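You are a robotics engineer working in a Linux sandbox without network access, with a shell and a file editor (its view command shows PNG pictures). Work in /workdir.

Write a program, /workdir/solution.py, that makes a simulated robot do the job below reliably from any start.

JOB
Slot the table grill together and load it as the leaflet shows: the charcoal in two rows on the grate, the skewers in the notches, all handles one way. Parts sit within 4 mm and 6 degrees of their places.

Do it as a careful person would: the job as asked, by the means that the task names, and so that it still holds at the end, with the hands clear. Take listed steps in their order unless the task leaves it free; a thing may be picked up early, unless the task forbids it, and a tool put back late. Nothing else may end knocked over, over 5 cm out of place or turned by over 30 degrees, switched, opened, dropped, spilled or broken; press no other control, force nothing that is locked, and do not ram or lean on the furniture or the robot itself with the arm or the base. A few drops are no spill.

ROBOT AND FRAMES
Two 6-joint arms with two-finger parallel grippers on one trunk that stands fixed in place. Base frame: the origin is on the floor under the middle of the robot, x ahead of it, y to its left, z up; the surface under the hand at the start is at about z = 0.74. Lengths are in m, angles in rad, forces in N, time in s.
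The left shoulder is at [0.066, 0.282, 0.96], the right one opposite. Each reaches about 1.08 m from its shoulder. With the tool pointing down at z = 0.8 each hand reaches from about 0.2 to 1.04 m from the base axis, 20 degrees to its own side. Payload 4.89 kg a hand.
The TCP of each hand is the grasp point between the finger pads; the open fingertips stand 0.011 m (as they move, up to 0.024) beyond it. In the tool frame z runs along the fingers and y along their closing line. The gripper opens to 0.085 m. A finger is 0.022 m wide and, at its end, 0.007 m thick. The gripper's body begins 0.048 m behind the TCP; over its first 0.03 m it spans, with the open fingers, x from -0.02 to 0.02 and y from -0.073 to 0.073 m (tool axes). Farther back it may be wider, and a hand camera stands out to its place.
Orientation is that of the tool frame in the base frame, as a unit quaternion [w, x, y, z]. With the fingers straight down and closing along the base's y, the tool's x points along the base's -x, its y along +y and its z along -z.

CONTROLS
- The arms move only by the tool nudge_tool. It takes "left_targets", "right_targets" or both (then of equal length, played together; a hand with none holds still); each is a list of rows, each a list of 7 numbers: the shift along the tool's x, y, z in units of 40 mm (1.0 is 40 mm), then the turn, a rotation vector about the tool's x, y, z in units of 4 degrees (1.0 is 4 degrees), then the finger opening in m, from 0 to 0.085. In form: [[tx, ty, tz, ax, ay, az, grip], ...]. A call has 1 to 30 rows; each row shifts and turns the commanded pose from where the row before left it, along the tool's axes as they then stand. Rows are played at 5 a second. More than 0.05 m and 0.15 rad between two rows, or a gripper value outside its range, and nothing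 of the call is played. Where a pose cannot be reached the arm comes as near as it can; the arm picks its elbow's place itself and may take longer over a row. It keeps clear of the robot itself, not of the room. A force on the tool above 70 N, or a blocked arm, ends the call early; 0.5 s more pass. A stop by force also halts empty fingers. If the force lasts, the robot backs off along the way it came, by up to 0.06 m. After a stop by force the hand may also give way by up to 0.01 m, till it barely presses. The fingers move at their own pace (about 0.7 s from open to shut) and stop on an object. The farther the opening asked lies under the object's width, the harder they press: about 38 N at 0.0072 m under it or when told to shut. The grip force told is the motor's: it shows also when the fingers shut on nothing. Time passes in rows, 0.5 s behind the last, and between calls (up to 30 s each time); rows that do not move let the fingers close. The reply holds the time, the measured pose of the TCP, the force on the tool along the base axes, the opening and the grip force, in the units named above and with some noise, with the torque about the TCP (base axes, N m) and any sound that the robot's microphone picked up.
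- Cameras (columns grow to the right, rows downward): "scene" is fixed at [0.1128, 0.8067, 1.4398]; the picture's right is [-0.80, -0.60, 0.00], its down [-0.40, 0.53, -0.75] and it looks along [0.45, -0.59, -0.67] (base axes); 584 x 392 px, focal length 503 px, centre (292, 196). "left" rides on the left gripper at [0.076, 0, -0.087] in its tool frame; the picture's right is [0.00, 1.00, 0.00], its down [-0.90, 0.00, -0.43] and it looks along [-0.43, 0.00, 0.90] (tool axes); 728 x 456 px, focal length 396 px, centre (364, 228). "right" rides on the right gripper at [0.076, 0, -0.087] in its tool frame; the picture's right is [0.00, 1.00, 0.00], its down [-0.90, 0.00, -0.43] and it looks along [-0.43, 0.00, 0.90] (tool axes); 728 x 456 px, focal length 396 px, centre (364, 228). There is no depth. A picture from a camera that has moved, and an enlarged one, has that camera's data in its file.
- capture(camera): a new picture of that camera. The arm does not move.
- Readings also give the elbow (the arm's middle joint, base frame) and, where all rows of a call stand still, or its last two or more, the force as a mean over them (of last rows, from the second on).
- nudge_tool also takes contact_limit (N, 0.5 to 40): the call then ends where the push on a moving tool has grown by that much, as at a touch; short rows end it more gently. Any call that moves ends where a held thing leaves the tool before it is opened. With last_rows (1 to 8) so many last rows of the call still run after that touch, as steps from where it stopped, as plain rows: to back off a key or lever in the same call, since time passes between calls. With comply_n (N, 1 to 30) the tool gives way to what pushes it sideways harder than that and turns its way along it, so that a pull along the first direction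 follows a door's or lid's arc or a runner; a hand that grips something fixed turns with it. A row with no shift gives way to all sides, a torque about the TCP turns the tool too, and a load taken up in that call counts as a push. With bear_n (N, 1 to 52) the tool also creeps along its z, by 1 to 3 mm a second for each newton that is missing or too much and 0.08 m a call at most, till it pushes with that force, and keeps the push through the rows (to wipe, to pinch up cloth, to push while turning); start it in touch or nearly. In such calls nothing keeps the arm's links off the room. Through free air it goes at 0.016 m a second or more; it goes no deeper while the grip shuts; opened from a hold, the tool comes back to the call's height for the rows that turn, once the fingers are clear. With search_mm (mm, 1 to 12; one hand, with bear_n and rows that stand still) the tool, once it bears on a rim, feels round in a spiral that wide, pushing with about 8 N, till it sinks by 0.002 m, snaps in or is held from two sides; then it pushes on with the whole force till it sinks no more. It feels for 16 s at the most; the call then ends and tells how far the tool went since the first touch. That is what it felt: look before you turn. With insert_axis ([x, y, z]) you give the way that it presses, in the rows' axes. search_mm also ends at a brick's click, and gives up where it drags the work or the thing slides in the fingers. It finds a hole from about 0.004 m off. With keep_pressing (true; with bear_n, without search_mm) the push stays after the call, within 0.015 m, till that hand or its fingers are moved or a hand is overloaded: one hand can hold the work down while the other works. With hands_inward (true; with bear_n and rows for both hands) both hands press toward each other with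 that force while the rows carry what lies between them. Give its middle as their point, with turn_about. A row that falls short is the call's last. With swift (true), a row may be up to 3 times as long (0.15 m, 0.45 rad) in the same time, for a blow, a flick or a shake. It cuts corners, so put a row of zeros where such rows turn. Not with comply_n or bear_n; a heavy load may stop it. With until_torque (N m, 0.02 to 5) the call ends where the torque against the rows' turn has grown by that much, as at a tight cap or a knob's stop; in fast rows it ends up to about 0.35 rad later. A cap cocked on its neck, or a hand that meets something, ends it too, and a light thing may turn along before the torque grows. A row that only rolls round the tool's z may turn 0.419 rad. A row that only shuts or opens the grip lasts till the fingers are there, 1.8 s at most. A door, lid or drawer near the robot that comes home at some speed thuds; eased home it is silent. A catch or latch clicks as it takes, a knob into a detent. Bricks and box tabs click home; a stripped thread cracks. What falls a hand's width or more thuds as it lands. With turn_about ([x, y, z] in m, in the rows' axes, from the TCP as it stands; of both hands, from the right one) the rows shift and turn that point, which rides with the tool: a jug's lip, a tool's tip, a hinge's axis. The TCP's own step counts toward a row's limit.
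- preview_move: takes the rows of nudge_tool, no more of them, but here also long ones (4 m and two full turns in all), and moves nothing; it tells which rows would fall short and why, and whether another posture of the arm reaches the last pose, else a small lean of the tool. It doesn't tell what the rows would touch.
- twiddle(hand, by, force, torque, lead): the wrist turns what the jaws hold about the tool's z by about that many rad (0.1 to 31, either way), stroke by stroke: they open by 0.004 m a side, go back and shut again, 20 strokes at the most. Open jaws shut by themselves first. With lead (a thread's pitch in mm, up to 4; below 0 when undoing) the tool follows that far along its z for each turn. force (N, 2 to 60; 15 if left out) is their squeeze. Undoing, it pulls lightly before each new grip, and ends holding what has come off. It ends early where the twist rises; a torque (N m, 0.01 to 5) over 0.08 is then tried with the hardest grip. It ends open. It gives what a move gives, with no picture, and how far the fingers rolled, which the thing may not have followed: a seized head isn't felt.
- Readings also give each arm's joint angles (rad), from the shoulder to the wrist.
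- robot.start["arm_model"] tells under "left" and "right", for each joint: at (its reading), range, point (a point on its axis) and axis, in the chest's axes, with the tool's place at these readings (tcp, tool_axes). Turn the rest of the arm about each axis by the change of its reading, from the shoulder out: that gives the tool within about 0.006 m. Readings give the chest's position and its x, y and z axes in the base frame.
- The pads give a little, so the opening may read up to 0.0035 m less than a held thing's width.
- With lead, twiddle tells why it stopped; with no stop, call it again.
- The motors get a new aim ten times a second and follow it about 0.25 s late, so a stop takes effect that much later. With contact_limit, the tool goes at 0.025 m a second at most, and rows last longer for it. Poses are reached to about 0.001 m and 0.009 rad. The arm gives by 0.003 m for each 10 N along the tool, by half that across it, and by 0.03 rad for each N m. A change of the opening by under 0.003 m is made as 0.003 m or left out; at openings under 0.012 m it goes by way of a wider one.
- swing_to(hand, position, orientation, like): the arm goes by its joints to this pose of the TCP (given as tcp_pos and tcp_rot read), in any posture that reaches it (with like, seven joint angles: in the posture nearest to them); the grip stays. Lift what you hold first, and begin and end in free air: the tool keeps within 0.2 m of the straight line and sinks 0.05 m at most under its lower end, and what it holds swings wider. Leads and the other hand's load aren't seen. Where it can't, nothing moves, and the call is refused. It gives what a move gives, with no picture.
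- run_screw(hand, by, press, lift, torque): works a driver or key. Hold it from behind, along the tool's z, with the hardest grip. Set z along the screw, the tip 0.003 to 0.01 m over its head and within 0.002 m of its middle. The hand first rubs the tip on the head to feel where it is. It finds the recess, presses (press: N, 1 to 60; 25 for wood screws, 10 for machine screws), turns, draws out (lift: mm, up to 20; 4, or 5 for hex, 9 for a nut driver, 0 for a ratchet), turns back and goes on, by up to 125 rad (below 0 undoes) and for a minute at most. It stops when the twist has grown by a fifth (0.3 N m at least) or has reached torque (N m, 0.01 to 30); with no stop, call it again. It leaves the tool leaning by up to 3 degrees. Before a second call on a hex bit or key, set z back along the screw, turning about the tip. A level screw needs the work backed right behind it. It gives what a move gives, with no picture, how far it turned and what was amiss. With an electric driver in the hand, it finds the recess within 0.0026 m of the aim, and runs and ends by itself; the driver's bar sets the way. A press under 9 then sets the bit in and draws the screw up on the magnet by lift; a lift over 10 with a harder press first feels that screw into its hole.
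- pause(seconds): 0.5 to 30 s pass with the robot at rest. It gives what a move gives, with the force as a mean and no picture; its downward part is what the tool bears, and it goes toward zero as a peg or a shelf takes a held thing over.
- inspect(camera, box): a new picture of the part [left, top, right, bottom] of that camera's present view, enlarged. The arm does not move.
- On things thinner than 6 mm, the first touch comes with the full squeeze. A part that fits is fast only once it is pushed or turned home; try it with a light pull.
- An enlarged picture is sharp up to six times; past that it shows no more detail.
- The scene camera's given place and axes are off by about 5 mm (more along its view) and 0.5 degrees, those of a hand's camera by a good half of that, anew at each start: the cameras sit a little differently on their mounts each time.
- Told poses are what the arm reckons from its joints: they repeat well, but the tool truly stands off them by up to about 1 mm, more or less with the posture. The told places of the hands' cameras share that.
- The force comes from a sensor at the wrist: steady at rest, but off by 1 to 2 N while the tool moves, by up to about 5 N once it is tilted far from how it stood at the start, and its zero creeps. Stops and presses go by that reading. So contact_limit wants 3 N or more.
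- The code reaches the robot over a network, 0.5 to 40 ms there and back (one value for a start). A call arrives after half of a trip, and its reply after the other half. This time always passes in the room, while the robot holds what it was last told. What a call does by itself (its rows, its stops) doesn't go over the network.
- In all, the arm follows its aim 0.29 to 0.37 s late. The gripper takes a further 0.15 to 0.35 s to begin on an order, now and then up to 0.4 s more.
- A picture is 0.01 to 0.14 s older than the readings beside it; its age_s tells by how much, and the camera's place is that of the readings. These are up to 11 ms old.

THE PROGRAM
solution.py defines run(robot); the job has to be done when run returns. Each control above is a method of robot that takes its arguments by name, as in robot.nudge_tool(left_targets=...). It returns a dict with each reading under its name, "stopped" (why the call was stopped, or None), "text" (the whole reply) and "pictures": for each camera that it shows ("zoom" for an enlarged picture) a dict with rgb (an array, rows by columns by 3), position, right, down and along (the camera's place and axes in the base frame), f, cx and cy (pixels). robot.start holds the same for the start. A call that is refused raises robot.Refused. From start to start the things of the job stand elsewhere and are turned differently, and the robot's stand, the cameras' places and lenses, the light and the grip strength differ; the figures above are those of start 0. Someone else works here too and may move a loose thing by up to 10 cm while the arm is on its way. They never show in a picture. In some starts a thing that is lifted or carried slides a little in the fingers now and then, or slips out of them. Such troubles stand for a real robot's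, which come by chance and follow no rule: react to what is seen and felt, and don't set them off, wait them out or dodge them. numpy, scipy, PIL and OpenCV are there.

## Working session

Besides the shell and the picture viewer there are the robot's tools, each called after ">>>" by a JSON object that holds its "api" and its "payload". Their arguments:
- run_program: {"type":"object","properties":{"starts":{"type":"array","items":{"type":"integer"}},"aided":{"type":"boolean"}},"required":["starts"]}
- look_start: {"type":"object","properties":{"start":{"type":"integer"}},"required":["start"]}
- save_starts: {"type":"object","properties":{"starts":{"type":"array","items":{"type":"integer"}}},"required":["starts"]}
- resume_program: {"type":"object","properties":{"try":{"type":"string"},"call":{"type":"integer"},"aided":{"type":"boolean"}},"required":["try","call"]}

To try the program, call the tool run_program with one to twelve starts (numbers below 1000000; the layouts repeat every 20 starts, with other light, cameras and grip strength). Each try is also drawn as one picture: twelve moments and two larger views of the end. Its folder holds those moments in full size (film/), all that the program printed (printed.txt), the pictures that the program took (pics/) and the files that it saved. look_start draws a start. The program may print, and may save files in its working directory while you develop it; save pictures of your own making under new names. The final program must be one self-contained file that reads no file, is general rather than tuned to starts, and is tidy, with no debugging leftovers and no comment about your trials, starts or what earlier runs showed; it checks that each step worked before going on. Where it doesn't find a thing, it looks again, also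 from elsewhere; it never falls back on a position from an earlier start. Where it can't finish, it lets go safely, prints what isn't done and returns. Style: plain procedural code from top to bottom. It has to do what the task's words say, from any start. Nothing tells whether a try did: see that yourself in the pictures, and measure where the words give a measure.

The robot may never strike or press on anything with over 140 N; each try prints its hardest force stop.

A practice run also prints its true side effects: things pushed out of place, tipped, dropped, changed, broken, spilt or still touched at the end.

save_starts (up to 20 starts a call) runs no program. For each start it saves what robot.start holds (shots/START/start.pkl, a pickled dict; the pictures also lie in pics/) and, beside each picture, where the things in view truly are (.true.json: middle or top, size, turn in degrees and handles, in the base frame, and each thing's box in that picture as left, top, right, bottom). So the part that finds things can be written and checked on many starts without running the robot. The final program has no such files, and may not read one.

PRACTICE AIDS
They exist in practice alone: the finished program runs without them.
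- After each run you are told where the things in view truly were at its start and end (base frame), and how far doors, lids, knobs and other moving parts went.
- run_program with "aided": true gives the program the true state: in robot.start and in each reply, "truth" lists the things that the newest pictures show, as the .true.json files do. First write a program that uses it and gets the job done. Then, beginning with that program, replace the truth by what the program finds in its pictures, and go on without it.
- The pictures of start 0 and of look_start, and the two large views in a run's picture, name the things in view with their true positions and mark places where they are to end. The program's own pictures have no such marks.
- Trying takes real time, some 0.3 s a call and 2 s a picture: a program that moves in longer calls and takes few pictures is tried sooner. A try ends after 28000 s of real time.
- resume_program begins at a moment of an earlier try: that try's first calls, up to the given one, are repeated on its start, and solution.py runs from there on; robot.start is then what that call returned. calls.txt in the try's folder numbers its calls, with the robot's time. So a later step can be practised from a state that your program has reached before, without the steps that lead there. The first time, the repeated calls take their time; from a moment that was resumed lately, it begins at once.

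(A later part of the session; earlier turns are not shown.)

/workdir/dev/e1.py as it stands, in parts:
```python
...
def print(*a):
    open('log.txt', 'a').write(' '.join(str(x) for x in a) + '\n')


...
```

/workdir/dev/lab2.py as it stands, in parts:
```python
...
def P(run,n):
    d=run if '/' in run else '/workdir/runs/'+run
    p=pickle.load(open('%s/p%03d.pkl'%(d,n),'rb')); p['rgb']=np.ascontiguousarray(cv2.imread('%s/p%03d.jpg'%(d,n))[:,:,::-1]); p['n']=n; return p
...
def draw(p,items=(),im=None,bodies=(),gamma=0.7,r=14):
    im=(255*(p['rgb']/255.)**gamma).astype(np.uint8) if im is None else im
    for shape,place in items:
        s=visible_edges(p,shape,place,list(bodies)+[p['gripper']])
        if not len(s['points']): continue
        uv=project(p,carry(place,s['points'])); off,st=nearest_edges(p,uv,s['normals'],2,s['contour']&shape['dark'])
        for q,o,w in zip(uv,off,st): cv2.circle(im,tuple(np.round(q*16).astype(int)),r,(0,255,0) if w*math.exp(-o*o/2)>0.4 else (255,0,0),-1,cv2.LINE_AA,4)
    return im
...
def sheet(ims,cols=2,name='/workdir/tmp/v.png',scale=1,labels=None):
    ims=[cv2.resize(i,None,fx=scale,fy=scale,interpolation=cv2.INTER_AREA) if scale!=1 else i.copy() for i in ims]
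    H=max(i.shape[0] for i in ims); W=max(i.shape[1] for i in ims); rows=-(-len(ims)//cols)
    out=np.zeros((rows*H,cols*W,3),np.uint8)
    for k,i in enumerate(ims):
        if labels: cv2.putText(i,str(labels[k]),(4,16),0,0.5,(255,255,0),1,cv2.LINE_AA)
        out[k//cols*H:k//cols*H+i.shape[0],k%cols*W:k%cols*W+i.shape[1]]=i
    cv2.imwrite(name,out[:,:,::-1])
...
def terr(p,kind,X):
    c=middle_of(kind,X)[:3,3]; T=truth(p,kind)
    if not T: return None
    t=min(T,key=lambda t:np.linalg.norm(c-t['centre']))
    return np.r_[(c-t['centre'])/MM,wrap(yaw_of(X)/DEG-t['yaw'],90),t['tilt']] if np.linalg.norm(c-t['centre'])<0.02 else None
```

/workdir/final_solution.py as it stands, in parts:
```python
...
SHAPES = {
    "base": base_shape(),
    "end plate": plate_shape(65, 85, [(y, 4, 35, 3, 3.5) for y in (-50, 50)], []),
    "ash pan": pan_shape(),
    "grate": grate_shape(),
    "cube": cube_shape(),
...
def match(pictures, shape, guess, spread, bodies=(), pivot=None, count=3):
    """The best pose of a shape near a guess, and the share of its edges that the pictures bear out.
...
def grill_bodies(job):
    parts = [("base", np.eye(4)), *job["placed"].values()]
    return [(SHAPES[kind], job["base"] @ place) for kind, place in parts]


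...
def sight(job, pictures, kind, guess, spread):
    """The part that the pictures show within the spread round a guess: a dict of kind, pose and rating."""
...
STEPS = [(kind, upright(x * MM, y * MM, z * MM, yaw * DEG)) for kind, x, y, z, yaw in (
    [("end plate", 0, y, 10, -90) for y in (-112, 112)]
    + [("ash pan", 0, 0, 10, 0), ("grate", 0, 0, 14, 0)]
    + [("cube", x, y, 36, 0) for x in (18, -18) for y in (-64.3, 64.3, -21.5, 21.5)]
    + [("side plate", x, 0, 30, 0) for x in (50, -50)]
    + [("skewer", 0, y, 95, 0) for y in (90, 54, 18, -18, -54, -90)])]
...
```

```bash
cd /workdir && cat runs/032_start447/log.txt; cat runs/032_start441/log.txt
```

```text
  64 p021 calibrate right True [-1.2  0.1  2.2] [722 -21 740.0 y-7.5 t0.0] err [-0.1 -0.2  0. ] ty0.5 tt0
  88 p026 calibrate left True [-1.  -3.2 -1.3] [722 -21 740.0 y-7.6 t0.0] err [-0.2  0.1  0. ] ty0.4 tt0
  88 p026 leads {'end plate': [0.87, 0.79], 'ash pan': [0.89], 'grate': [0.82], 'cube': [0.95, 0.93, 0.93, 0.92, 0.9, 0.9, 0.9, 0.89], 'side plate': [0.84, 0.8, 0.59], 'skewer': [0.78, 0.76, 0.76, 0.76, 0.75, 0.71]}
 110 p027   look left end plate 0.81 [748 285 750.6 y0.1 t0.1] err [-0.2  0.2 -0.9] ty0.1 tt0
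 125 p028   pick ok left cost 1.7 [748 285 834.6 y-89.9 t0.1] hold [-0 -0 84.0 y90.0 t0.0] open 22 w 2.9 err [-0.1  0.2 -1.1] ty0.2 tt0
 129 p029     hold [-0.5  0.   0.2] [-0. -0.  0.] err [-0.4 -0.1 -1.8] ty0.4 tt0
 137 p029     release at [-0 -112 9.8 y-89.8 t0.3] [ 4.3 -0.6 -0.5]
 144 p031 seated end plate 0.82 [-1.4  0.   0.4] [-0.2  0.3 -0.1] err [-1.3  0.3 -0.1] ty-0.6 tt0
 148 p032   look left end plate 0.84 [714 286 750.6 y0.1 t0.3] err [ 0.1  0.5 -0.9] ty0.1 tt0
 162 p033   pick ok left cost 1.7 [714 285 834.6 y-89.9 t0.3] hold [-0 -0 84.0 y90.0 t0.0] open 22 w 2.9 err [-0.4  0.3  0.1] ty-0.2 tt0
 167 p034     hold [-0.1  0.   0.2] [ 0. -0.  0.] err [ 0.1 -0.2 -0.3] ty0.2 tt0
 174 p034     release at [-1 112 9.9 y-89.9 t0.3] [ 2.4 -1.2 -0.3]
 182 p036 seated end plate 0.76 [-0.9 -2.2 -1.4] [ 1.8 -0.   0. ] err [-0.4  0.2 -1.9] ty0.4 tt3
 185 p037   look left ash pan 0.85 [647 285 746.5 y-0.0 t0.4] err [-0.3  0.1 -1.5] ty-0.0 tt0
 200 p038   pick ok left cost 3.0 [688 285 777.2 y-90.0 t0.4] hold [-42 -0 31.0 y90.0 t0.0] open 20 w 2.9 err [-0.5 -0.  -1.9] ty0.0 tt0
 200 p038   INJECT ash pan -36
 207 p038       stop: row 4 (left hand): the force on the tool changed  [675.8 -50.5 863.7] [-0.1  0.5 -1.5] lim 5
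 220 p038     release at [-110 258 9.3 y-172.4 t0.8] [-1.5  1.5  4.2]
 224 p038   LAID BACK
 230 p040 NOT SEATED ash pan nothing there
 233 p041   look left ash pan MISSING [646 249 746.0 y-180.0 t0.1]
 235 p042   look left ash pan 0.87 [647 286 746.5 y179.8 t0.5] err [-0.7 -0.1 -1.5] ty-0.2 tt0
 250 p043   pick ok left cost 3.0 [689 286 777.1 y-90.2 t0.5] hold [-42 -0 31.0 y90.0 t0.0] open 20 w 2.9 err [-0.6 -0.1 -0.9] ty-0.2 tt0
 261 p044     hold [ 0. -0.  0.] [-0. -0.  0.] err [ 0.5  0.5 -1.6] ty0.5 tt1
 265 p044     release at [-0 -0 8.7 y-0.0 t0.2] [-0.2  0.2 -0.8]
 274 p046 seated ash pan 0.87 [-1.  -0.3 -0.7] [0.2 0.5 0.1] err [-0.2 -0.1 -0.7] ty0.5 tt0
 278 p047   look left grate 0.81 [544 285 746.9 y-0.1 t0.2] err [-0.3  0.2 -1.1] ty-0.1 tt0
 294 p048   pick ok left cost 10.5 [544 285 774.4 y89.9 t0.2] hold [-0 -0 27.5 y90.0 t0.0] open 85 w 72.0 err [-0.3  0.1 -0.5] ty0.2 tt0
 294 p048   INJECT grate -26
 298 p048       stop: row 12 (left hand): the force on the tool changed [718.2 -47.  832.9] [ 0.   0.6 -2.9] lim 6
 306 p048       stop: row 10 (left hand): the force on the tool changed [544.2 284.9 789. ] [ 0.   0.7 -3.3] lim 6
 309 p048     release at [-220 306 20.9 y7.6 t0.5] [ 0.   0.7 -3.3]
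 312 p048   LAID BACK
 318 p050 NOT SEATED grate nothing there
 324 p051   look left grate 0.66 [544 299 747.3 y0.1 t0.4] err [-0.  16.4 -0.7] ty0.1 tt0
 340 p052   pick ok left cost 10.5 [544 299 774.8 y-89.9 t0.4] hold [-0 -0 27.5 y90.0 t0.0] open 85 w 71.6 err [-0.4 11.5 -0.4] ty0.2 tt0
 352 p053     hold [0. 0. 0.] [-0.  0.  0.] err [ -1.9 -11.5   3.9] ty-0.5 tt2
 354 p053       stop: row 6 (left hand): the force on the tool changed  [721.5 -21.2 789.9] [-0.1  0.1 -0.4] lim 6
 356 p053     release at [0 -0 22.2 y0.1 t0.1] [-0.1  0.1 -0.4]
 365 p055 seated grate 0.61 [0.9 1.7 1.1] [ 1.1 -1.7 -0.9] err [-0.  -9.2 -4.9] ty-1.3 tt4
 370 p055 END cpu 34 mem 219
  60 p021 calibrate right True [-1.7  0.7 -1. ] [609 -13 740.0 y-2.0 t0.0] err [0.3 0.5 0. ] ty-0.0 tt0
  84 p026 calibrate left True [ 2.8 -0.5  1.1] [609 -12 740.0 y-2.1 t0.0] err [-0.   0.7  0. ] ty-0.1 tt0
  84 p026 leads {'end plate': [0.9, 0.88], 'ash pan': [0.86], 'grate': [0.83], 'cube': [0.97, 0.95, 0.94, 0.93, 0.93, 0.92, 0.91, 0.88], 'side plate': [0.85, 0.84], 'skewer': [0.89, 0.88, 0.87, 0.86, 0.86, 0.81]}
 105 p027   look left end plate 0.85 [614 285 751.0 y-0.1 t0.2] err [-0.3  0.4 -0.5] ty-0.1 tt0
 119 p028   pick ok left cost 1.6 [614 285 835.0 y89.9 t0.2] hold [-0 -0 84.0 y90.0 t0.0] open 22 w 2.9 err [-0.6  0.3  0.1] ty-0.3 tt0
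 123 p029     hold [ 0.1 -0.   0.3] [ 0.  -0.2 -0. ] err [ 0.1 -0.2 -1.2] ty0.1 tt0
 130 p029     release at [-1 -112 9.1 y-89.8 t0.1] [ 0.2 -1.  -1. ]
 137 p031 seated end plate 0.84 [-1.1  0.2 -0.2] [-0.1  0.  -0. ] err [-1.   0.1 -0.7] ty-0.1 tt0
 140 p032   look left end plate 0.84 [648 286 751.0 y-0.1 t0.1] err [-0.4  0.7 -0.5] ty-0.1 tt0
 154 p033   pick ok left cost 1.6 [648 286 835.0 y89.9 t0.1] hold [-0 -0 84.0 y90.0 t0.0] open 22 w 2.9 err [-0.6  0.7  0.1] ty-0.3 tt0
 158 p034     hold [0.7 0.  0.2] [0. 0. 0.] err [-0.7  0.3 -0.1] ty0.2 tt0
 166 p034     release at [-1 112 9.6 y-89.9 t0.0] [ 0.  -1.   2.5]
 173 p036 seated end plate 0.86 [-0.8  0.2 -0.7] [ 0.4 -0.1  0.1] err [ 0.2  1.2 -1.2] ty-0.1 tt0
 175 p037   look left ash pan 0.86 [547 286 746.7 y-0.0 t0.5] err [-0.3  0.6 -1.3] ty-0.0 tt0
 190 p038   pick ok left cost 3.1 [505 286 778.1 y90.0 t0.5] hold [-42 -0 31.0 y90.0 t0.0] open 20 w 2.9 err [-1.   0.8 -0.3] ty-0.2 tt0
 190 p038   INJECT ash pan 25
 193 p038       stop: row 8 (left hand): the force on the tool changed  [568.4  14.8 846.7] [-0.2 -0.7 -1.4] lim 5
 202 p038     release at [-72 270 9.4 y2.0 t0.9] [-0.1 -0.7  1.1]
 205 p038   LAID BACK
 211 p040 NOT SEATED ash pan nothing there
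 214 p041   look left ash pan 0.57 [546 274 747.4 y-0.4 t0.5] err [ -1.2 -11.4  -0.6] ty-0.4 tt0
 219 p042   pick FAILED left cost 3.1 [588 273 778.1 y-90.4 t0.5] hold [-42 -0 31.0 y90.0 t0.0] open 20 w 19.6 
 224 p043   look left ash pan 0.83 [545 286 748.5 y-0.3 t0.5] err [-1.8  1.1  0.5] ty-0.3 tt0
 238 p044   pick ok left cost 3.1 [586 286 779.9 y-90.3 t0.5] hold [-42 -0 31.0 y90.0 t0.0] open 20 w 2.9 err [-0.4 -0.1 -0.7] ty-0.2 tt0
 250 p045     hold [-0.  0.  0.] [ 0. -0. -0.] err [-0.1  0.5 -1.3] ty-0.1 tt1
 253 p045     release at [-0 -0 9.7 y-0.1 t0.2] [-0.4 -0.2 -0.8]
 262 p047 seated ash pan 0.75 [-0.6 -0.2 -0.6] [-0.1 -0.2  0.3] err [-0.9  0.7 -0.6] ty0.1 tt0
 266 p048   look left grate 0.82 [443 286 747.1 y-0.0 t0.3] err [-0.6  0.7 -0.9] ty-0.0 tt0
 281 p049   pick ok left cost 10.6 [443 286 774.6 y90.0 t0.3] hold [-0 -0 27.5 y90.0 t0.0] open 85 w 71.5 err [-0.8  0.8 -0.3] ty-0.0 tt0
 281 p049   INJECT grate -35
 289 p050     hold [0. 0. 0.] [ 0. -0. -0.] err ?
 289 p050       stop: row 3 (left hand): the force on the tool changed  [607.5 -46.5 811.5] [-0.7 -0.2 -1.6] lim 6
 296 p051     hold [0. 0. 0.] [ 0. -0. -0.] err ?
 296 p051       stop: row 3 (left hand): the force on the tool changed  [607.5 -46.7 811.7] [-0.5 -1.2 -1.4] lim 6
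 304 p052     hold [0. 0. 0.] [ 0. -0. -0.] err ?
 304 p052       stop: row 3 (left hand): the force on the tool changed  [607.3 -47.1 811.6] [-0.3 -0.8 -2.5] lim 6
 311 p052       stop: row 12 (left hand): the force on the tool changed [443.3 285.7 777. ] [-0.3 -1.3 -2.7] lim 6
 314 p052     release at [-178 326 9.6 y2.1 t0.6] [-0.3 -1.3 -2.7]
 317 p052   LAID BACK
 324 p054 NOT SEATED grate nothing there
 329 p055   look left grate 0.59 [443 317 747.8 y-0.1 t0.5] err ?
 334 p056   pick FAILED left cost 10.6 [443 317 775.3 y89.9 t0.5] hold [-0 -0 27.5 y90.0 t0.0] open 85 w 85.1 
 340 p057   look left grate 0.65 [443 307 748.6 y-0.2 t0.4] err ?
 346 p058   pick FAILED left cost 10.6 [443 307 776.1 y89.8 t0.4] hold [-0 -0 27.5 y90.0 t0.0] open 85 w 85.1 
 352 p059   look left grate 0.70 [443 295 748.7 y-0.3 t0.8] err [-1.1  9.5  0.7] ty-0.3 tt0
 358 p060   pick FAILED left cost 10.6 [443 296 776.2 y89.7 t0.8] hold [-0 -0 27.5 y90.0 t0.0] open 85 w 85.1 
 364 p061   look left grate 0.82 [443 286 747.1 y-0.2 t0.2] err [-0.7 -0.  -0.9] ty-0.2 tt0
 379 p062   pick ok left cost 10.6 [443 286 774.6 y89.8 t0.2] hold [-0 -0 27.5 y90.0 t0.0] open 85 w 71.5 err [-0.8  0.1 -0.5] ty-0.2 tt0
 386 p063     hold [ 0. -0.  0.] [ 0. -0.  0.] err [ 0.1  0.2 -0.2] ty-0.1 tt0
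 390 p063     release at [-0 0 19.4 y0.0 t0.4] [-0.1 -1.3 -2.1]
 399 p065 seated grate 0.64 [-0.2  0.2 -0.6] [ 0.1 -0.1 -0. ] err [-0.5  1.  -0.6] ty-0.2 tt0
 404 p065 END cpu 43 mem 225
```

```bash
cd /workdir && cat > tmp/a.py <<'E'
exec(open('/workdir/dev/lab2.py').read())
R='032_start445'
ims=[];lab=[]
for n in (37,40,41,43,45,78):
    p=P(R,n); ims.append(draw(p)); lab.append(n)
    print(n,[(t['name'],np.round(np.array(t['centre'])*1000),t['yaw'],t['tilt']) for t in p['truth'] if t['name'] in('ash pan','fire grate')])
sheet(ims,2,labels=lab)
E
python tmp/a.py
```

```text
37 [('ash pan', array([697., 385., 758.]), -90.0, 0), ('fire grate', array([594., 385., 771.]), -90.0, 0)]
40 [('ash pan', array([698., 385., 758.]), -90.0, 0), ('fire grate', array([594., 385., 771.]), -90.0, 0)]
41 [('ash pan', array([668., 381., 780.]), -91.0, 33), ('fire grate', array([592., 385., 771.]), -91.0, 0)]
43 [('ash pan', array([668., 381., 780.]), -91.0, 33), ('fire grate', array([592., 385., 771.]), -91.0, 0)]
45 [('ash pan', array([668., 381., 780.]), -91.0, 33), ('fire grate', array([592., 385., 771.]), -91.0, 0)]
78 [('ash pan', array([668., 381., 780.]), -91.0, 33), ('fire grate', array([592., 385., 771.]), -91.0, 0)]
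```

View /workdir/tmp/v.png

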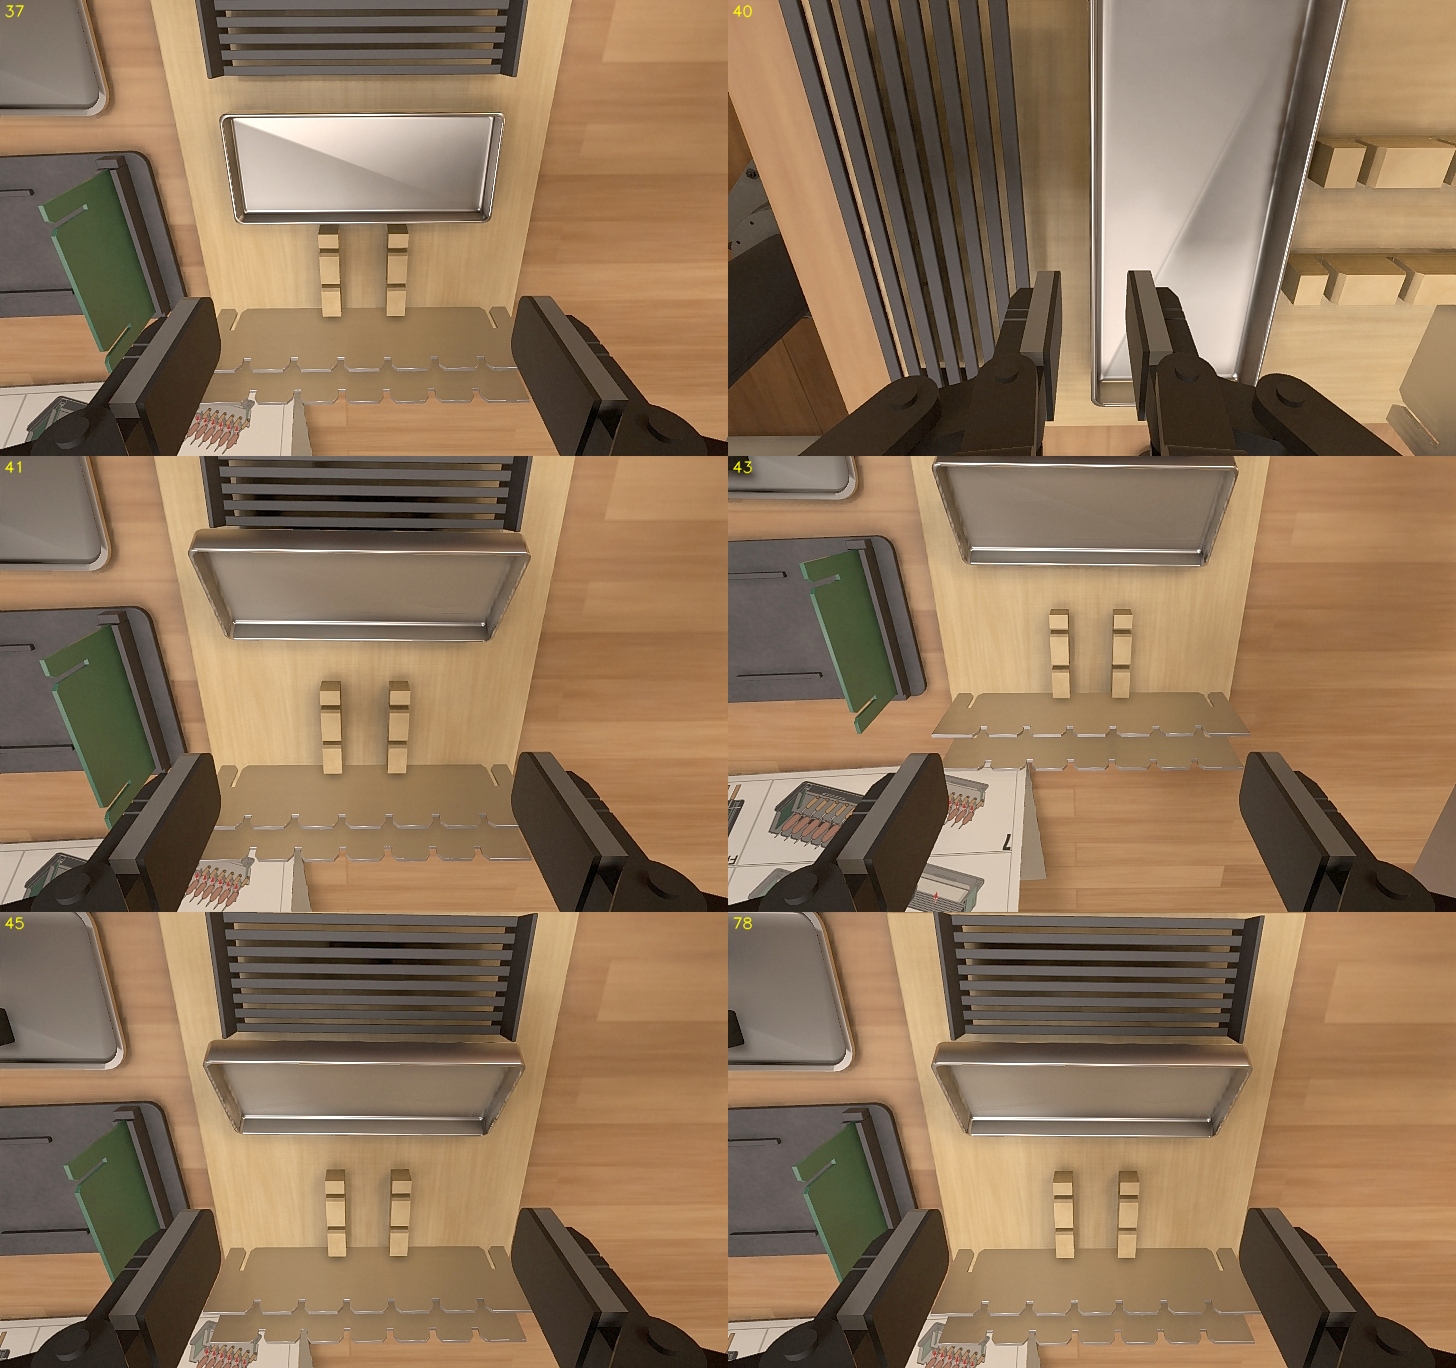

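```bash
cd /workdir && ls -d runs/*/ | wc -l; grep -l "" runs/*/log.txt | wc -l; grep "LOST" runs/*/log.txt | awk '{print $1,$2,$3,$4,$5,$6,$7,$8,$9,$10,$11,$12,$13,$14,$15,$16,$17,$18,$19}' | sed 's/runs\///;s/\/log.txt://' | cut -c1-150 | tail -90
```

```text
180
129
019_start231 198 p038 LOST ash pan [697 284 787.0 y-179.8 t0.7] from [696 284 747.9 y-179.9 t0.4] w 0.0
019_start231 274 p045 LOST grate [762 -33 783.7 y0.2 t0.2] from [593 285 748.3 y179.9 t1.0] w 0.0 
019_start231 334 p054 LOST cube [525 128 739.9 y86.0 t0.3] from [525 128 739.9 y86.0 t0.3] w 0.0 
019_start231 431 p067 LOST cube [778 -13 807.8 y0.0 t0.2] from [555 119 740.0 y-9.1 t0.2] w 0.0 
019_start234 281 p048 LOST grate [444 285 787.6 y0.4 t0.3] from [444 285 747.5 y0.4 t0.3] w 0.0 
019_start234 390 p060 LOST cube [616 38 807.9 y3.4 t0.1] from [474 9 744.8 y87.3 t0.1] w 0.0 
019_start234 521 p079 LOST cube [425 -48 782.0 y-1.6 t0.1] from [424 -48 741.7 y-1.6 t0.0] w 0.0 
019_start234 762 p112 LOST skewer [590 -215 944.5 y0.1 t0.6] from [590 -215 759.1 y0.1 t0.5] w 6.4 
019_start234 949 p144 LOST skewer [606 -80 867.1 y3.2 t0.2] from [583 -214 760.1 y0.3 t0.2] w 8.0 
019_start235 210 p038 LOST ash pan [547 335 788.2 y-179.8 t0.2] from [547 335 747.2 y-179.9 t0.2] w 0.0
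019_start235 282 p045 LOST grate [619 22 784.2 y-2.8 t0.1] from [418 249 744.0 y-9.0 t2.6] w 0.0 
019_start235 420 p064 LOST cube [638 43 807.4 y-2.7 t0.2] from [424 -55 743.9 y5.4 t0.1] w 0.0 
019_start237 245 p043 LOST grate [543 334 787.1 y0.3 t0.5] from [544 335 746.6 y-0.2 t0.2] w 0.0 
019_start237 312 p050 LOST cube [574 58 923.3 y87.4 t0.1] from [574 58 744.4 y87.4 t0.0] w 0.0 
019_start237 517 p077 LOST cube [699 101 807.7 y2.3 t0.3] from [577 50 743.5 y82.5 t0.3] w 0.0 
019_start237 644 p096 LOST side plate [816 334 791.1 y0.0 t0.1] from [816 335 751.3 y0.0 t0.2] w 0.0
019_start237 787 p116 LOST skewer [705 -242 799.1 y-1.1 t0.4] from [706 -242 760.4 y-1.1 t0.2] w 6.5 
019_start237 860 p127 LOST skewer [718 56 866.9 y2.3 t0.1] from [706 -198 760.4 y-1.4 t0.3] w 6.8 
019_start240 315 p050 LOST grate [436 443 787.7 y179.0 t0.2] from [436 444 748.1 y178.9 t0.1] w 0.0 
019_start240 428 p062 LOST cube [616 192 808.2 y3.0 t0.2] from [424 103 744.3 y88.2 t0.2] w 0.0 
019_start240 555 p081 LOST cube [371 47 781.7 y-20.3 t0.5] from [371 47 740.8 y-20.3 t0.2] w 0.0 
019_start240 797 p114 LOST skewer [610 -109 943.6 y-2.5 t0.9] from [611 -108 758.3 y-2.5 t0.9] w 8.0 
019_start240 984 p146 LOST skewer [604 72 866.8 y2.7 t0.2] from [605 -108 760.5 y-2.6 t0.2] w 7.2 
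019_start245 266 p048 LOST grate [594 384 788.3 y179.6 t0.3] from [594 384 748.4 y179.7 t0.3] w 0.0 
019_start245 376 p060 LOST cube [781 150 807.3 y1.9 t0.2] from [625 108 745.8 y86.2 t0.0] w 0.0 
019_start245 464 p074 LOST cube [625 -5 782.3 y-0.8 t0.2] from [624 -5 743.2 y-0.8 t0.1] w 0.0 
019_start245 714 p111 LOST skewer [748 -160 945.7 y-2.2 t0.3] from [748 -161 760.4 y-2.7 t0.3] w 6.4 
019_start245 898 p143 LOST skewer [767 30 867.8 y2.1 t0.2] from [742 -292 759.8 y-2.5 t0.5] w 6.4 
020_start229 392 p063 LOST cube [628 4 807.8 y-1.6 t0.4] from [376 -129 740.1 y18.1 t0.1] w 0.0 
020_start229 545 p087 LOST cube [593 4 808.1 y-1.9 t0.3] from [736 1 739.5 y37.6 t0.4] w 0.0 
020_start231 373 p063 LOST cube [779 -11 808.0 y0.9 t0.0] from [629 -55 743.0 y8.3 t0.0] w 0.0 
020_start231 422 p072 LOST cube [626 1 743.8 y0.9 t0.0] from [626 1 743.8 y0.9 t0.0] w 0.0 
020_start231 488 p080 LOST cube [742 30 807.3 y0.7 t0.0] from [605 -99 743.3 y-14.5 t0.2] w 0.0 
020_start2311036 p194 LOST skewer [676 -504 791.8 y12.6 t0.2] from [675 -505 751.4 y12.6 t0.2] w 6.5  
020_start235 409 p065 LOST cube [638 43 807.3 y-2.7 t0.0] from [368 -64 742.3 y0.5 t0.1] w 0.0 
020_start235 475 p074 LOST cube [598 -41 807.9 y-2.7 t0.2] from [474 2 743.7 y5.2 t0.1] w 0.0 
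020_start262 373 p063 LOST cube [677 152 808.6 y0.1 t0.2] from [523 102 745.8 y4.4 t0.1] w 0.0 
020_start262 582 p106 LOST cube [642 152 807.8 y-0.0 t0.1] from [560 119 745.3 y2.0 t31.3] w 0.0 
020_start2621087 p207 LOST skewer [647 -289 945.2 y0.5 t0.8] from [647 -290 760.9 y0.0 t0.7] w 6.8  
020_start267 388 p063 LOST cube [743 -1 808.6 y-7.6 t0.3] from [478 -19 740.4 y-18.5 t0.3] w 0.0 
020_start267 507 p082 LOST cube [487 -259 740.6 y19.0 t0.2] from [487 -259 740.6 y19.0 t0.2] w 0.0 
020_start267 535 p085 LOST cube [702 -39 807.8 y-7.8 t0.0] from [485 -169 740.5 y14.8 t0.1] w 0.0 
020_start270 395 p063 LOST cube [677 1 807.7 y0.3 t0.2] from [518 12 742.7 y9.5 t0.0] w 0.0 
020_start270 464 p072 LOST cube [641 -84 807.6 y0.3 t0.4] from [772 72 740.1 y23.3 t0.2] w 0.0 
020_start273 393 p066 LOST cube [693 2 808.8 y-6.4 t0.3] from [423 56 740.8 y-38.5 t0.0] w 0.0 
020_start273 521 p085 LOST cube [652 -37 807.7 y-6.7 t0.3] from [524 48 744.5 y-8.8 t0.4] w 0.0 
020_start278 377 p063 LOST cube [667 60 808.1 y-0.3 t0.0] from [474 2 743.5 y-1.5 t0.0] w 0.0 
020_start278 652 p117 LOST cube [632 60 808.2 y-0.9 t0.4] from [548 27 748.7 y19.0 t16.8] w 0.0 
021_start262 555 p093 LOST side plate [733 434 791.8 y0.2 t0.3] from [732 435 751.8 y0.2 t0.3] w 0.0
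021_start262 660 p108 LOST skewer [644 -158 945.9 y0.2 t0.5] from [645 -157 760.6 y0.3 t0.2] w 6.4 
021_start262 763 p125 LOST skewer [647 -289 943.2 y0.5 t0.9] from [647 -289 758.5 y0.3 t0.8] w 6.4 
021_start262 864 p142 LOST skewer [459 -181 946.6 y-77.5 t1.1] from [460 -180 753.2 y-77.5 t0.8] w 6.4 
021_start281 686 p106 LOST skewer [590 -303 945.2 y0.0 t0.2] from [590 -303 759.9 y-0.0 t0.3] w 6.5 
021_start281 793 p123 LOST skewer [590 -391 946.7 y-0.1 t0.8] from [590 -392 762.1 y-0.1 t0.9] w 8.4 
021_start281 900 p140 LOST skewer [508 -534 942.5 y10.7 t1.3] from [510 -534 749.1 y10.7 t1.1] w 7.3 
021_start284 680 p106 LOST skewer [590 -347 943.8 y0.3 t0.7] from [590 -347 759.6 y0.3 t0.6] w 7.6 
021_start284 786 p123 LOST skewer [590 -260 943.9 y0.0 t0.8] from [590 -259 758.8 y-0.0 t1.0] w 6.4 
021_start284 846 p133 LOST skewer [584 -349 799.4 y0.0 t0.6] from [584 -348 759.1 y0.5 t0.8] w 8.0 
021_start284 915 p143 LOST skewer [504 -528 945.9 y119.3 t0.4] from [503 -528 751.5 y119.2 t0.7] w 8.0 
021_start287 283 p048 LOST cube [524 -48 743.9 y-91.5 t0.1] from [524 -48 743.9 y-91.5 t0.1] w 0.0 
021_start287 721 p109 LOST skewer [691 -391 945.1 y0.6 t0.4] from [691 -391 758.9 y0.5 t0.4] w 7.7 
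021_start287 828 p126 LOST skewer [690 -259 942.8 y0.3 t0.7] from [691 -259 758.1 y0.3 t0.6] w 7.7 
021_start287 937 p143 LOST skewer [656 -553 945.3 y12.6 t0.1] from [656 -553 751.3 y12.6 t0.2] w 7.7 
021_start290 627 p099 LOST skewer [648 -218 943.4 y1.0 t0.9] from [649 -218 757.9 y1.5 t1.2] w 8.1 
021_start290 730 p116 LOST skewer [654 -394 944.2 y1.3 t0.7] from [654 -394 759.1 y1.3 t0.6] w 8.1 
021_start290 835 p133 LOST skewer [649 -261 943.6 y1.7 t0.7] from [650 -261 759.5 y1.7 t0.5] w 8.1 
021_start293 620 p099 LOST skewer [661 -219 942.9 y-3.8 t0.9] from [661 -220 758.7 y-4.2 t1.0] w 7.8 
021_start293 724 p116 LOST skewer [660 -220 943.3 y-3.7 t0.8] from [661 -220 758.6 y-3.7 t1.0] w 6.7 
021_start293 828 p133 LOST skewer [650 -351 942.7 y-4.1 t1.2] from [651 -352 757.8 y-4.1 t1.3] w 7.0 
021_start296 754 p131 LOST skewer [571 -217 944.3 y0.0 t0.6] from [571 -217 758.9 y0.0 t0.5] w 7.6 
021_start296 863 p148 LOST skewer [571 -260 944.9 y0.3 t0.3] from [571 -261 759.7 y0.2 t0.3] w 7.6 
021_start296 971 p165 LOST skewer [570 -305 944.5 y0.2 t0.2] from [571 -304 759.7 y0.2 t0.5] w 7.3 
021_start299 641 p105 LOST skewer [747 -232 943.7 y0.9 t0.9] from [746 -232 758.6 y0.5 t0.6] w 6.2 
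021_start299 748 p122 LOST skewer [745 -100 947.9 y1.0 t1.4] from [745 -100 762.9 y1.0 t1.4] w 6.2 
021_start299 854 p139 LOST skewer [745 -189 944.9 y0.6 t0.3] from [746 -187 759.8 y1.1 t0.4] w 6.2 
022_start309 318 p053 LOST cube [387 -182 739.7 y-91.1 t0.3] from [387 -182 739.7 y-91.1 t0.3] w 0.0 
022_start311 252 p043 LOST grate [763 -33 783.8 y0.6 t0.2] from [593 284 749.3 y179.6 t0.5] w 61.2 
022_start311 458 p076 LOST cube [742 31 788.3 y0.5 t2.8] from [629 -54 745.7 y7.5 t0.3] w 0.0 
022_start315 202 p038 LOST ash pan [547 335 786.7 y0.1 t0.7] from [547 335 747.1 y0.1 t0.5] w 0.0
022_start315 724 p115 LOST skewer [589 -295 932.7 y0.6 t0.9] from [590 -295 759.3 y0.5 t0.9] w 7.7 
022_start318 128 p028 LOST end plate [698 335 790.4 y180.0 t0.3] from [698 335 751.4 y180.0 t0.2] w 0.0
022_start318 260 p045 LOST grate [457 395 783.8 y-9.3 t2.0] from [457 397 743.6 y-9.3 t2.7] w 61.2 
022_start318 679 p103 LOST skewer [659 -211 889.6 y-3.4 t1.1] from [660 -211 758.2 y-3.3 t1.2] w 6.9 
022_start318 857 p134 LOST skewer [654 -299 892.9 y-3.7 t0.2] from [655 -299 760.4 y-3.8 t0.2] w 8.4 
030_start414 753 p126 LOST skewer [589 -304 902.2 y-0.1 t0.7] from [590 -304 758.7 y-0.1 t0.8] w 7.0 
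030_start455 124 p028 LOST end plate [613 335 791.6 y179.8 t0.1] from [613 335 751.2 y179.8 t0.2] w 0.0
030_start455 353 p060 LOST cube [422 58 744.0 y2.6 t0.1] from [422 58 744.0 y2.6 t0.1] w 0.0 
031_start436 536 p089 LOST cube [729 -14 905.6 y-29.1 t0.2] from [730 -15 739.8 y-29.1 t0.1] w 0.0 
032_start445 193 p038 LOST ash pan [697 385 788.2 y-179.8 t0.2] from [697 385 748.2 y-179.8 t0.2] w 0.0
032_start445 215 p040 LOST ash pan [698 384 929.3 y0.4 t0.1] from [699 385 747.9 y0.3 t0.1] w 0.0
```

```bash
cd /workdir; cat dev/trace.py
```

```text
# ================================================================ DEV TRACE (not part of the final program)
import pickle, time, traceback
MIDDLES["base"] = (0, 0, 13)
np.set_printoptions(precision=1, suppress=True, linewidth=200)
_S = dict(n=0, truth=[], job=None, t0=time.process_time())
_NAMES = {'base': 'grill base', 'end plate': 'green end plate', 'ash pan': 'ash pan', 'grate': 'fire grate', 'cube': 'charcoal cube', 'side plate': 'notched side plate', 'skewer': 'beef skewer'}
def _log(*a):
    j = _S['job']; open('log.txt', 'a').write('%4.0f p%03d ' % (j['reading']['clock'] if j else 0, _S['n']) + ' '.join(str(x) for x in a) + '\n')
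def _p(X): return '[%.0f %.0f %.1f y%.1f t%.1f]' % (*X[:3, 3] / MM, yaw_of(X) / DEG, math.acos(min(1, abs(X[2, 2]))) / DEG)
def _err(kind, X):
    c = middle_of(kind, X)[:3, 3]; T = [t for t in _S['truth'] if t['name'] == _NAMES[kind]]
    if not T: return ''
    t = min(T, key=lambda t: np.linalg.norm(c - t['centre']))
    if np.linalg.norm(c - t['centre']) > 0.02: return 'err ?'
    return 'err %s ty%.1f tt%d' % ((c - t['centre']) / MM, wrap(yaw_of(X) / DEG - t['yaw'], 90), t['tilt'])
class _Robot:
    def __init__(s, r): s.r = r; s.start = r.start; s.Refused = r.Refused
    def capture(s, **k):
        x = s.r.capture(**k); _S['truth'] = x.get('truth', []); _S['n'] += 1; return x
    def inspect(s, **k):
        x = s.r.inspect(**k); _S['truth'] = x.get('truth', []); _S['n'] += 1; return x
    def nudge_tool(s, **k):
        x = s.r.nudge_tool(**k); h = 'left' if 'left_targets' in k else 'right'
        extra = [l for l in x['text'].split('\n') if not l.startswith(('left', 'right', 'clock', 'chest', 'stopped'))]
        if x['stopped']: _log('      stop:', x['stopped'][11:60], np.array(x[h + '_tcp_pos']) / MM, np.array(x[h + '_force']), 'lim', k.get('contact_limit'))
        if extra: _log('      TEXT', str(extra)[:200])
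        return x
def _wrap(name, after):
    f = globals()[name]
    def g(*a, **k):
        r = f(*a, **k)
        try: after(r, *a, **k)
        except Exception: _log('traceerr', traceback.format_exc()[-200:])
        return r
    globals()[name] = g
def _pic(p, job):
    _S['job'] = job
    cv2.imwrite('p%03d.jpg' % _S['n'], p['rgb'][:, :, ::-1], [cv2.IMWRITE_JPEG_QUALITY, 97, cv2.IMWRITE_JPEG_SAMPLING_FACTOR, cv2.IMWRITE_JPEG_SAMPLING_FACTOR_444])
    st = {k: ([{a: b for a, b in l.items() if a != 'pictures'} for l in v] if k == 'leads' else v) for k, v in job.items() if k != 'robot'}
    st['reading'] = {k: v for k, v in job['reading'].items() if k not in ('pictures', 'text', 'truth', 'arm_model')}
    pickle.dump(dict({k: v for k, v in p.items() if k != 'rgb'}, truth=_S['truth'], job=st, by=[f.name for f in traceback.extract_stack() if f.name not in ('g', '_pic')][-4:]), open('p%03d.pkl' % _S['n'], 'wb'))
_wrap('take_picture', _pic)
_wrap('calibrate', lambda r, job, hand: _log('calibrate', hand, r, job['mount'][hand][:3, 3] / MM, _p(job['base']), _err('base', job['base'])))
_wrap('note_survey', lambda r, job, p, kinds: _log('leads', {k: [round(float(l['rating']), 2) for l in job['leads'] if l['kind'] == k] for k in kinds}))
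_wrap('look_at', lambda r, job, lead: _log('  look', job['hand'], lead['kind'], *(('%.2f' % r['rating'], _p(r['pose']), _err(r['kind'], r['pose'])) if r else ('MISSING', _p(lead['pose'])))))
_wrap('search', lambda r, job, kind, th: _log('  SEARCH', kind, th, [(_p(l['pose']), round(float(l['rating']), 2)) for l in job['leads'] if l['kind'] == kind]))
_wrap('travel', lambda r, job, goal, *a: r or _log('    TRAVEL FAILED', _p(goal), _p(tool_of(job))))
_wrap('lay_back', lambda r, job: _log('  LAID BACK'))
_ch = choose_hold
def choose_hold(*a): _S['way'] = w = _ch(*a); return w
def _pick(r, job, part, place):
    w = _S['way']; h = job['held']
    _log('  pick', 'ok' if r else 'FAILED', job['hand'], 'cost %.1f' % w['cost'], _p(w['start'] @ w['hold']), 'hold', _p(w['hold']), 'open %.0f' % (w['opening'] / MM), 'w %.1f' % (job['reading'][job['hand'] + '_width'] / MM), _err(part['kind'], h['grasp'] @ h['pose']) if h else '')
_wrap('pick', _pick)
def _mh(r, job, p):
    h = job['held']; d = h['pose'] @ inverse(h['taken']); d = pose((0, 0, -0.012)) @ d @ pose((0, 0, 0.012))
    _log('    hold', d[:3, 3] / MM, turn_of(d) / DEG, _err(h['kind'], tool_of(job) @ h['pose']))
_wrap('measure_hold', _mh)
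_tb = track_base
def track_base(job, *a):
    b = job['base']; _tb(job, *a); d = inverse(b) @ job['base']
    if (job['base'] is b and not a[2:] == (0.005,)) or np.linalg.norm(d[:3, 3]) > 0.001: _log('    base', 'NOT SEEN' if job['base'] is b else _p(d), _err('base', job['base']))
_lg = let_go
def let_go(job, o):
    h = job['held']
    if h: _log('    release at', _p(inverse(job['base']) @ tool_of(job) @ h['pose']), np.array(job['reading'][job['hand'] + '_force']))
    _lg(job, o)
_sg = sight_on_grill
def sight_on_grill(job, pictures, kind, place):
    r = _sg(job, pictures, kind, place); _S['m'].append((r, kind, place)); return r
_cs = check_step
def check_step(job, number, allowed):
    _S['m'] = []; before = set(job['placed']); _cs(job, number, allowed)
    for k, (r, kind, place) in enumerate(_S['m']):
        n = next(i for i, s in enumerate(STEPS) if s[1] is place); ok = n in job['placed']
        if k and (ok or (not r and n not in before)): continue
        tag = ('seated' if ok else 'NOT SEATED') if not k else 'AUDIT %d' % n
        if not r: _log(tag, kind, 'nothing there'); continue
        X = r['pose']; d = inverse(job['base']) @ middle_of(kind, X)
        _log(tag, kind, '%.2f' % r['rating'], (d - middle_of(kind, place))[:3, 3] / MM, turn_of(d @ inverse(place)) / DEG, _err(kind, X))
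_ho = holding
def holding(job):
    h = job['held']; r = _ho(job)
    if h and not r: _log('  LOST', h['kind'], _p(tool_of(job) @ h['pose']), 'from', _p(h['grasp'] @ h['taken']), 'w %.1f' % (job['reading'][job['hand'] + '_width'] / MM))
    return r
_run = run
def run(robot):
    try: _run(_Robot(robot))
    except Exception: _log('CRASH', traceback.format_exc()); print(traceback.format_exc()[-600:])
    import resource; _log('END cpu %.0f mem %.0f' % (time.process_time() - _S['t0'], resource.getrusage(0).ru_maxrss / 1000))
```

```bash
cd /workdir && cat > tmp/b.py <<'E'
exec(open('/workdir/dev/lab2.py').read())
import re
def cases(kind):
    out=[]
    for f in sorted(glob.glob('/workdir/runs/0[123]*/log.txt')):
        run=f.split('/')[-2]
        if int(run[:3])<17: continue
        for l in open(f):
            m=re.match(r'\s*\d+ p(\d+) (seated|NOT SEATED) '+kind+r' (.*)',l)
            if m: out.append((run,int(m[1]),m[2],m[3]))
    return out
if __name__=='__main__':
    for kind in ('grate','ash pan'):
        c=cases(kind); print(kind,len(c))
        r=[float(x[3][:4]) for x in c if x[2]=='seated']; print(np.round(np.percentile(r,[0,5,25,50,75,100])*100))
        for x in c:
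            if x[2]!='seated' : print(x)
    R='032_start447'; ps=[P(R,54),P(R,55)]; job=ps[1]['job']; job['placed'].pop(3,None)
    for sp in [(2.4,2.4,1.8,1.2,1.8,1.5),(8,8,6,4,6,5),(20,20,15,10,15,12.5),(4,16,9,6,3,3)]:
        t=time.time(); part=sight(job,ps[::-1],'grate',job['base']@STEPS[3][1],np.array(sp)); print(sp,part['rating'],terr(ps[1],'grate',part['pose']),time.time()-t)
    sheet([draw(p,[(SHAPES['grate'],part['pose'])],bodies=grill_bodies(job)) for p in ps],2)
E
python tmp/b.py
```

```text
grate 81
[55. 58. 63. 67. 72. 81.]
('019_start229', 47, 'NOT SEATED', '0.55 [-2.4  2.2 -0.4] [ 0.3 -0.  -0.7] err [ 0.2 -0.1 -0.4] ty0.8 tt0')
('032_start441', 54, 'NOT SEATED', 'nothing there')
('032_start447', 50, 'NOT SEATED', 'nothing there')
('032_start450', 50, 'NOT SEATED', 'nothing there')
ash pan 84
[70. 76. 80. 83. 86. 89.]
('017_start160', 53, 'NOT SEATED', '0.40 [17.2  1.5  9.9] [-0.3  2.9  0.9] err ?')
('019_start240', 40, 'NOT SEATED', 'nothing there')
('030_start416', 43, 'NOT SEATED', 'nothing there')
('032_start441', 40, 'NOT SEATED', 'nothing there')
('032_start445', 80, 'NOT SEATED', 'nothing there')
('032_start447', 40, 'NOT SEATED', 'nothing there')
('032_start450', 40, 'NOT SEATED', 'nothing there')
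(2.4, 2.4, 1.8, 1.2, 1.8, 1.5) 0.6143984384506105 [-0.1 -8.9 -4.7 -1.4  4. ] 0.6896734237670898
(8, 8, 6, 4, 6, 5) 0.65864309299905 [-0.2 -2.5 -1.5 -0.5  4. ] 0.6100242137908936
(20, 20, 15, 10, 15, 12.5) 0.6570485992411643 [ 0.9 -0.4 -3.6 -0.9  4. ] 0.6786215305328369
(4, 16, 9, 6, 3, 3) 0.6589012675935829 [ 0.8 -0.2 -3.5 -1.   4. ] 0.6623129844665527
```

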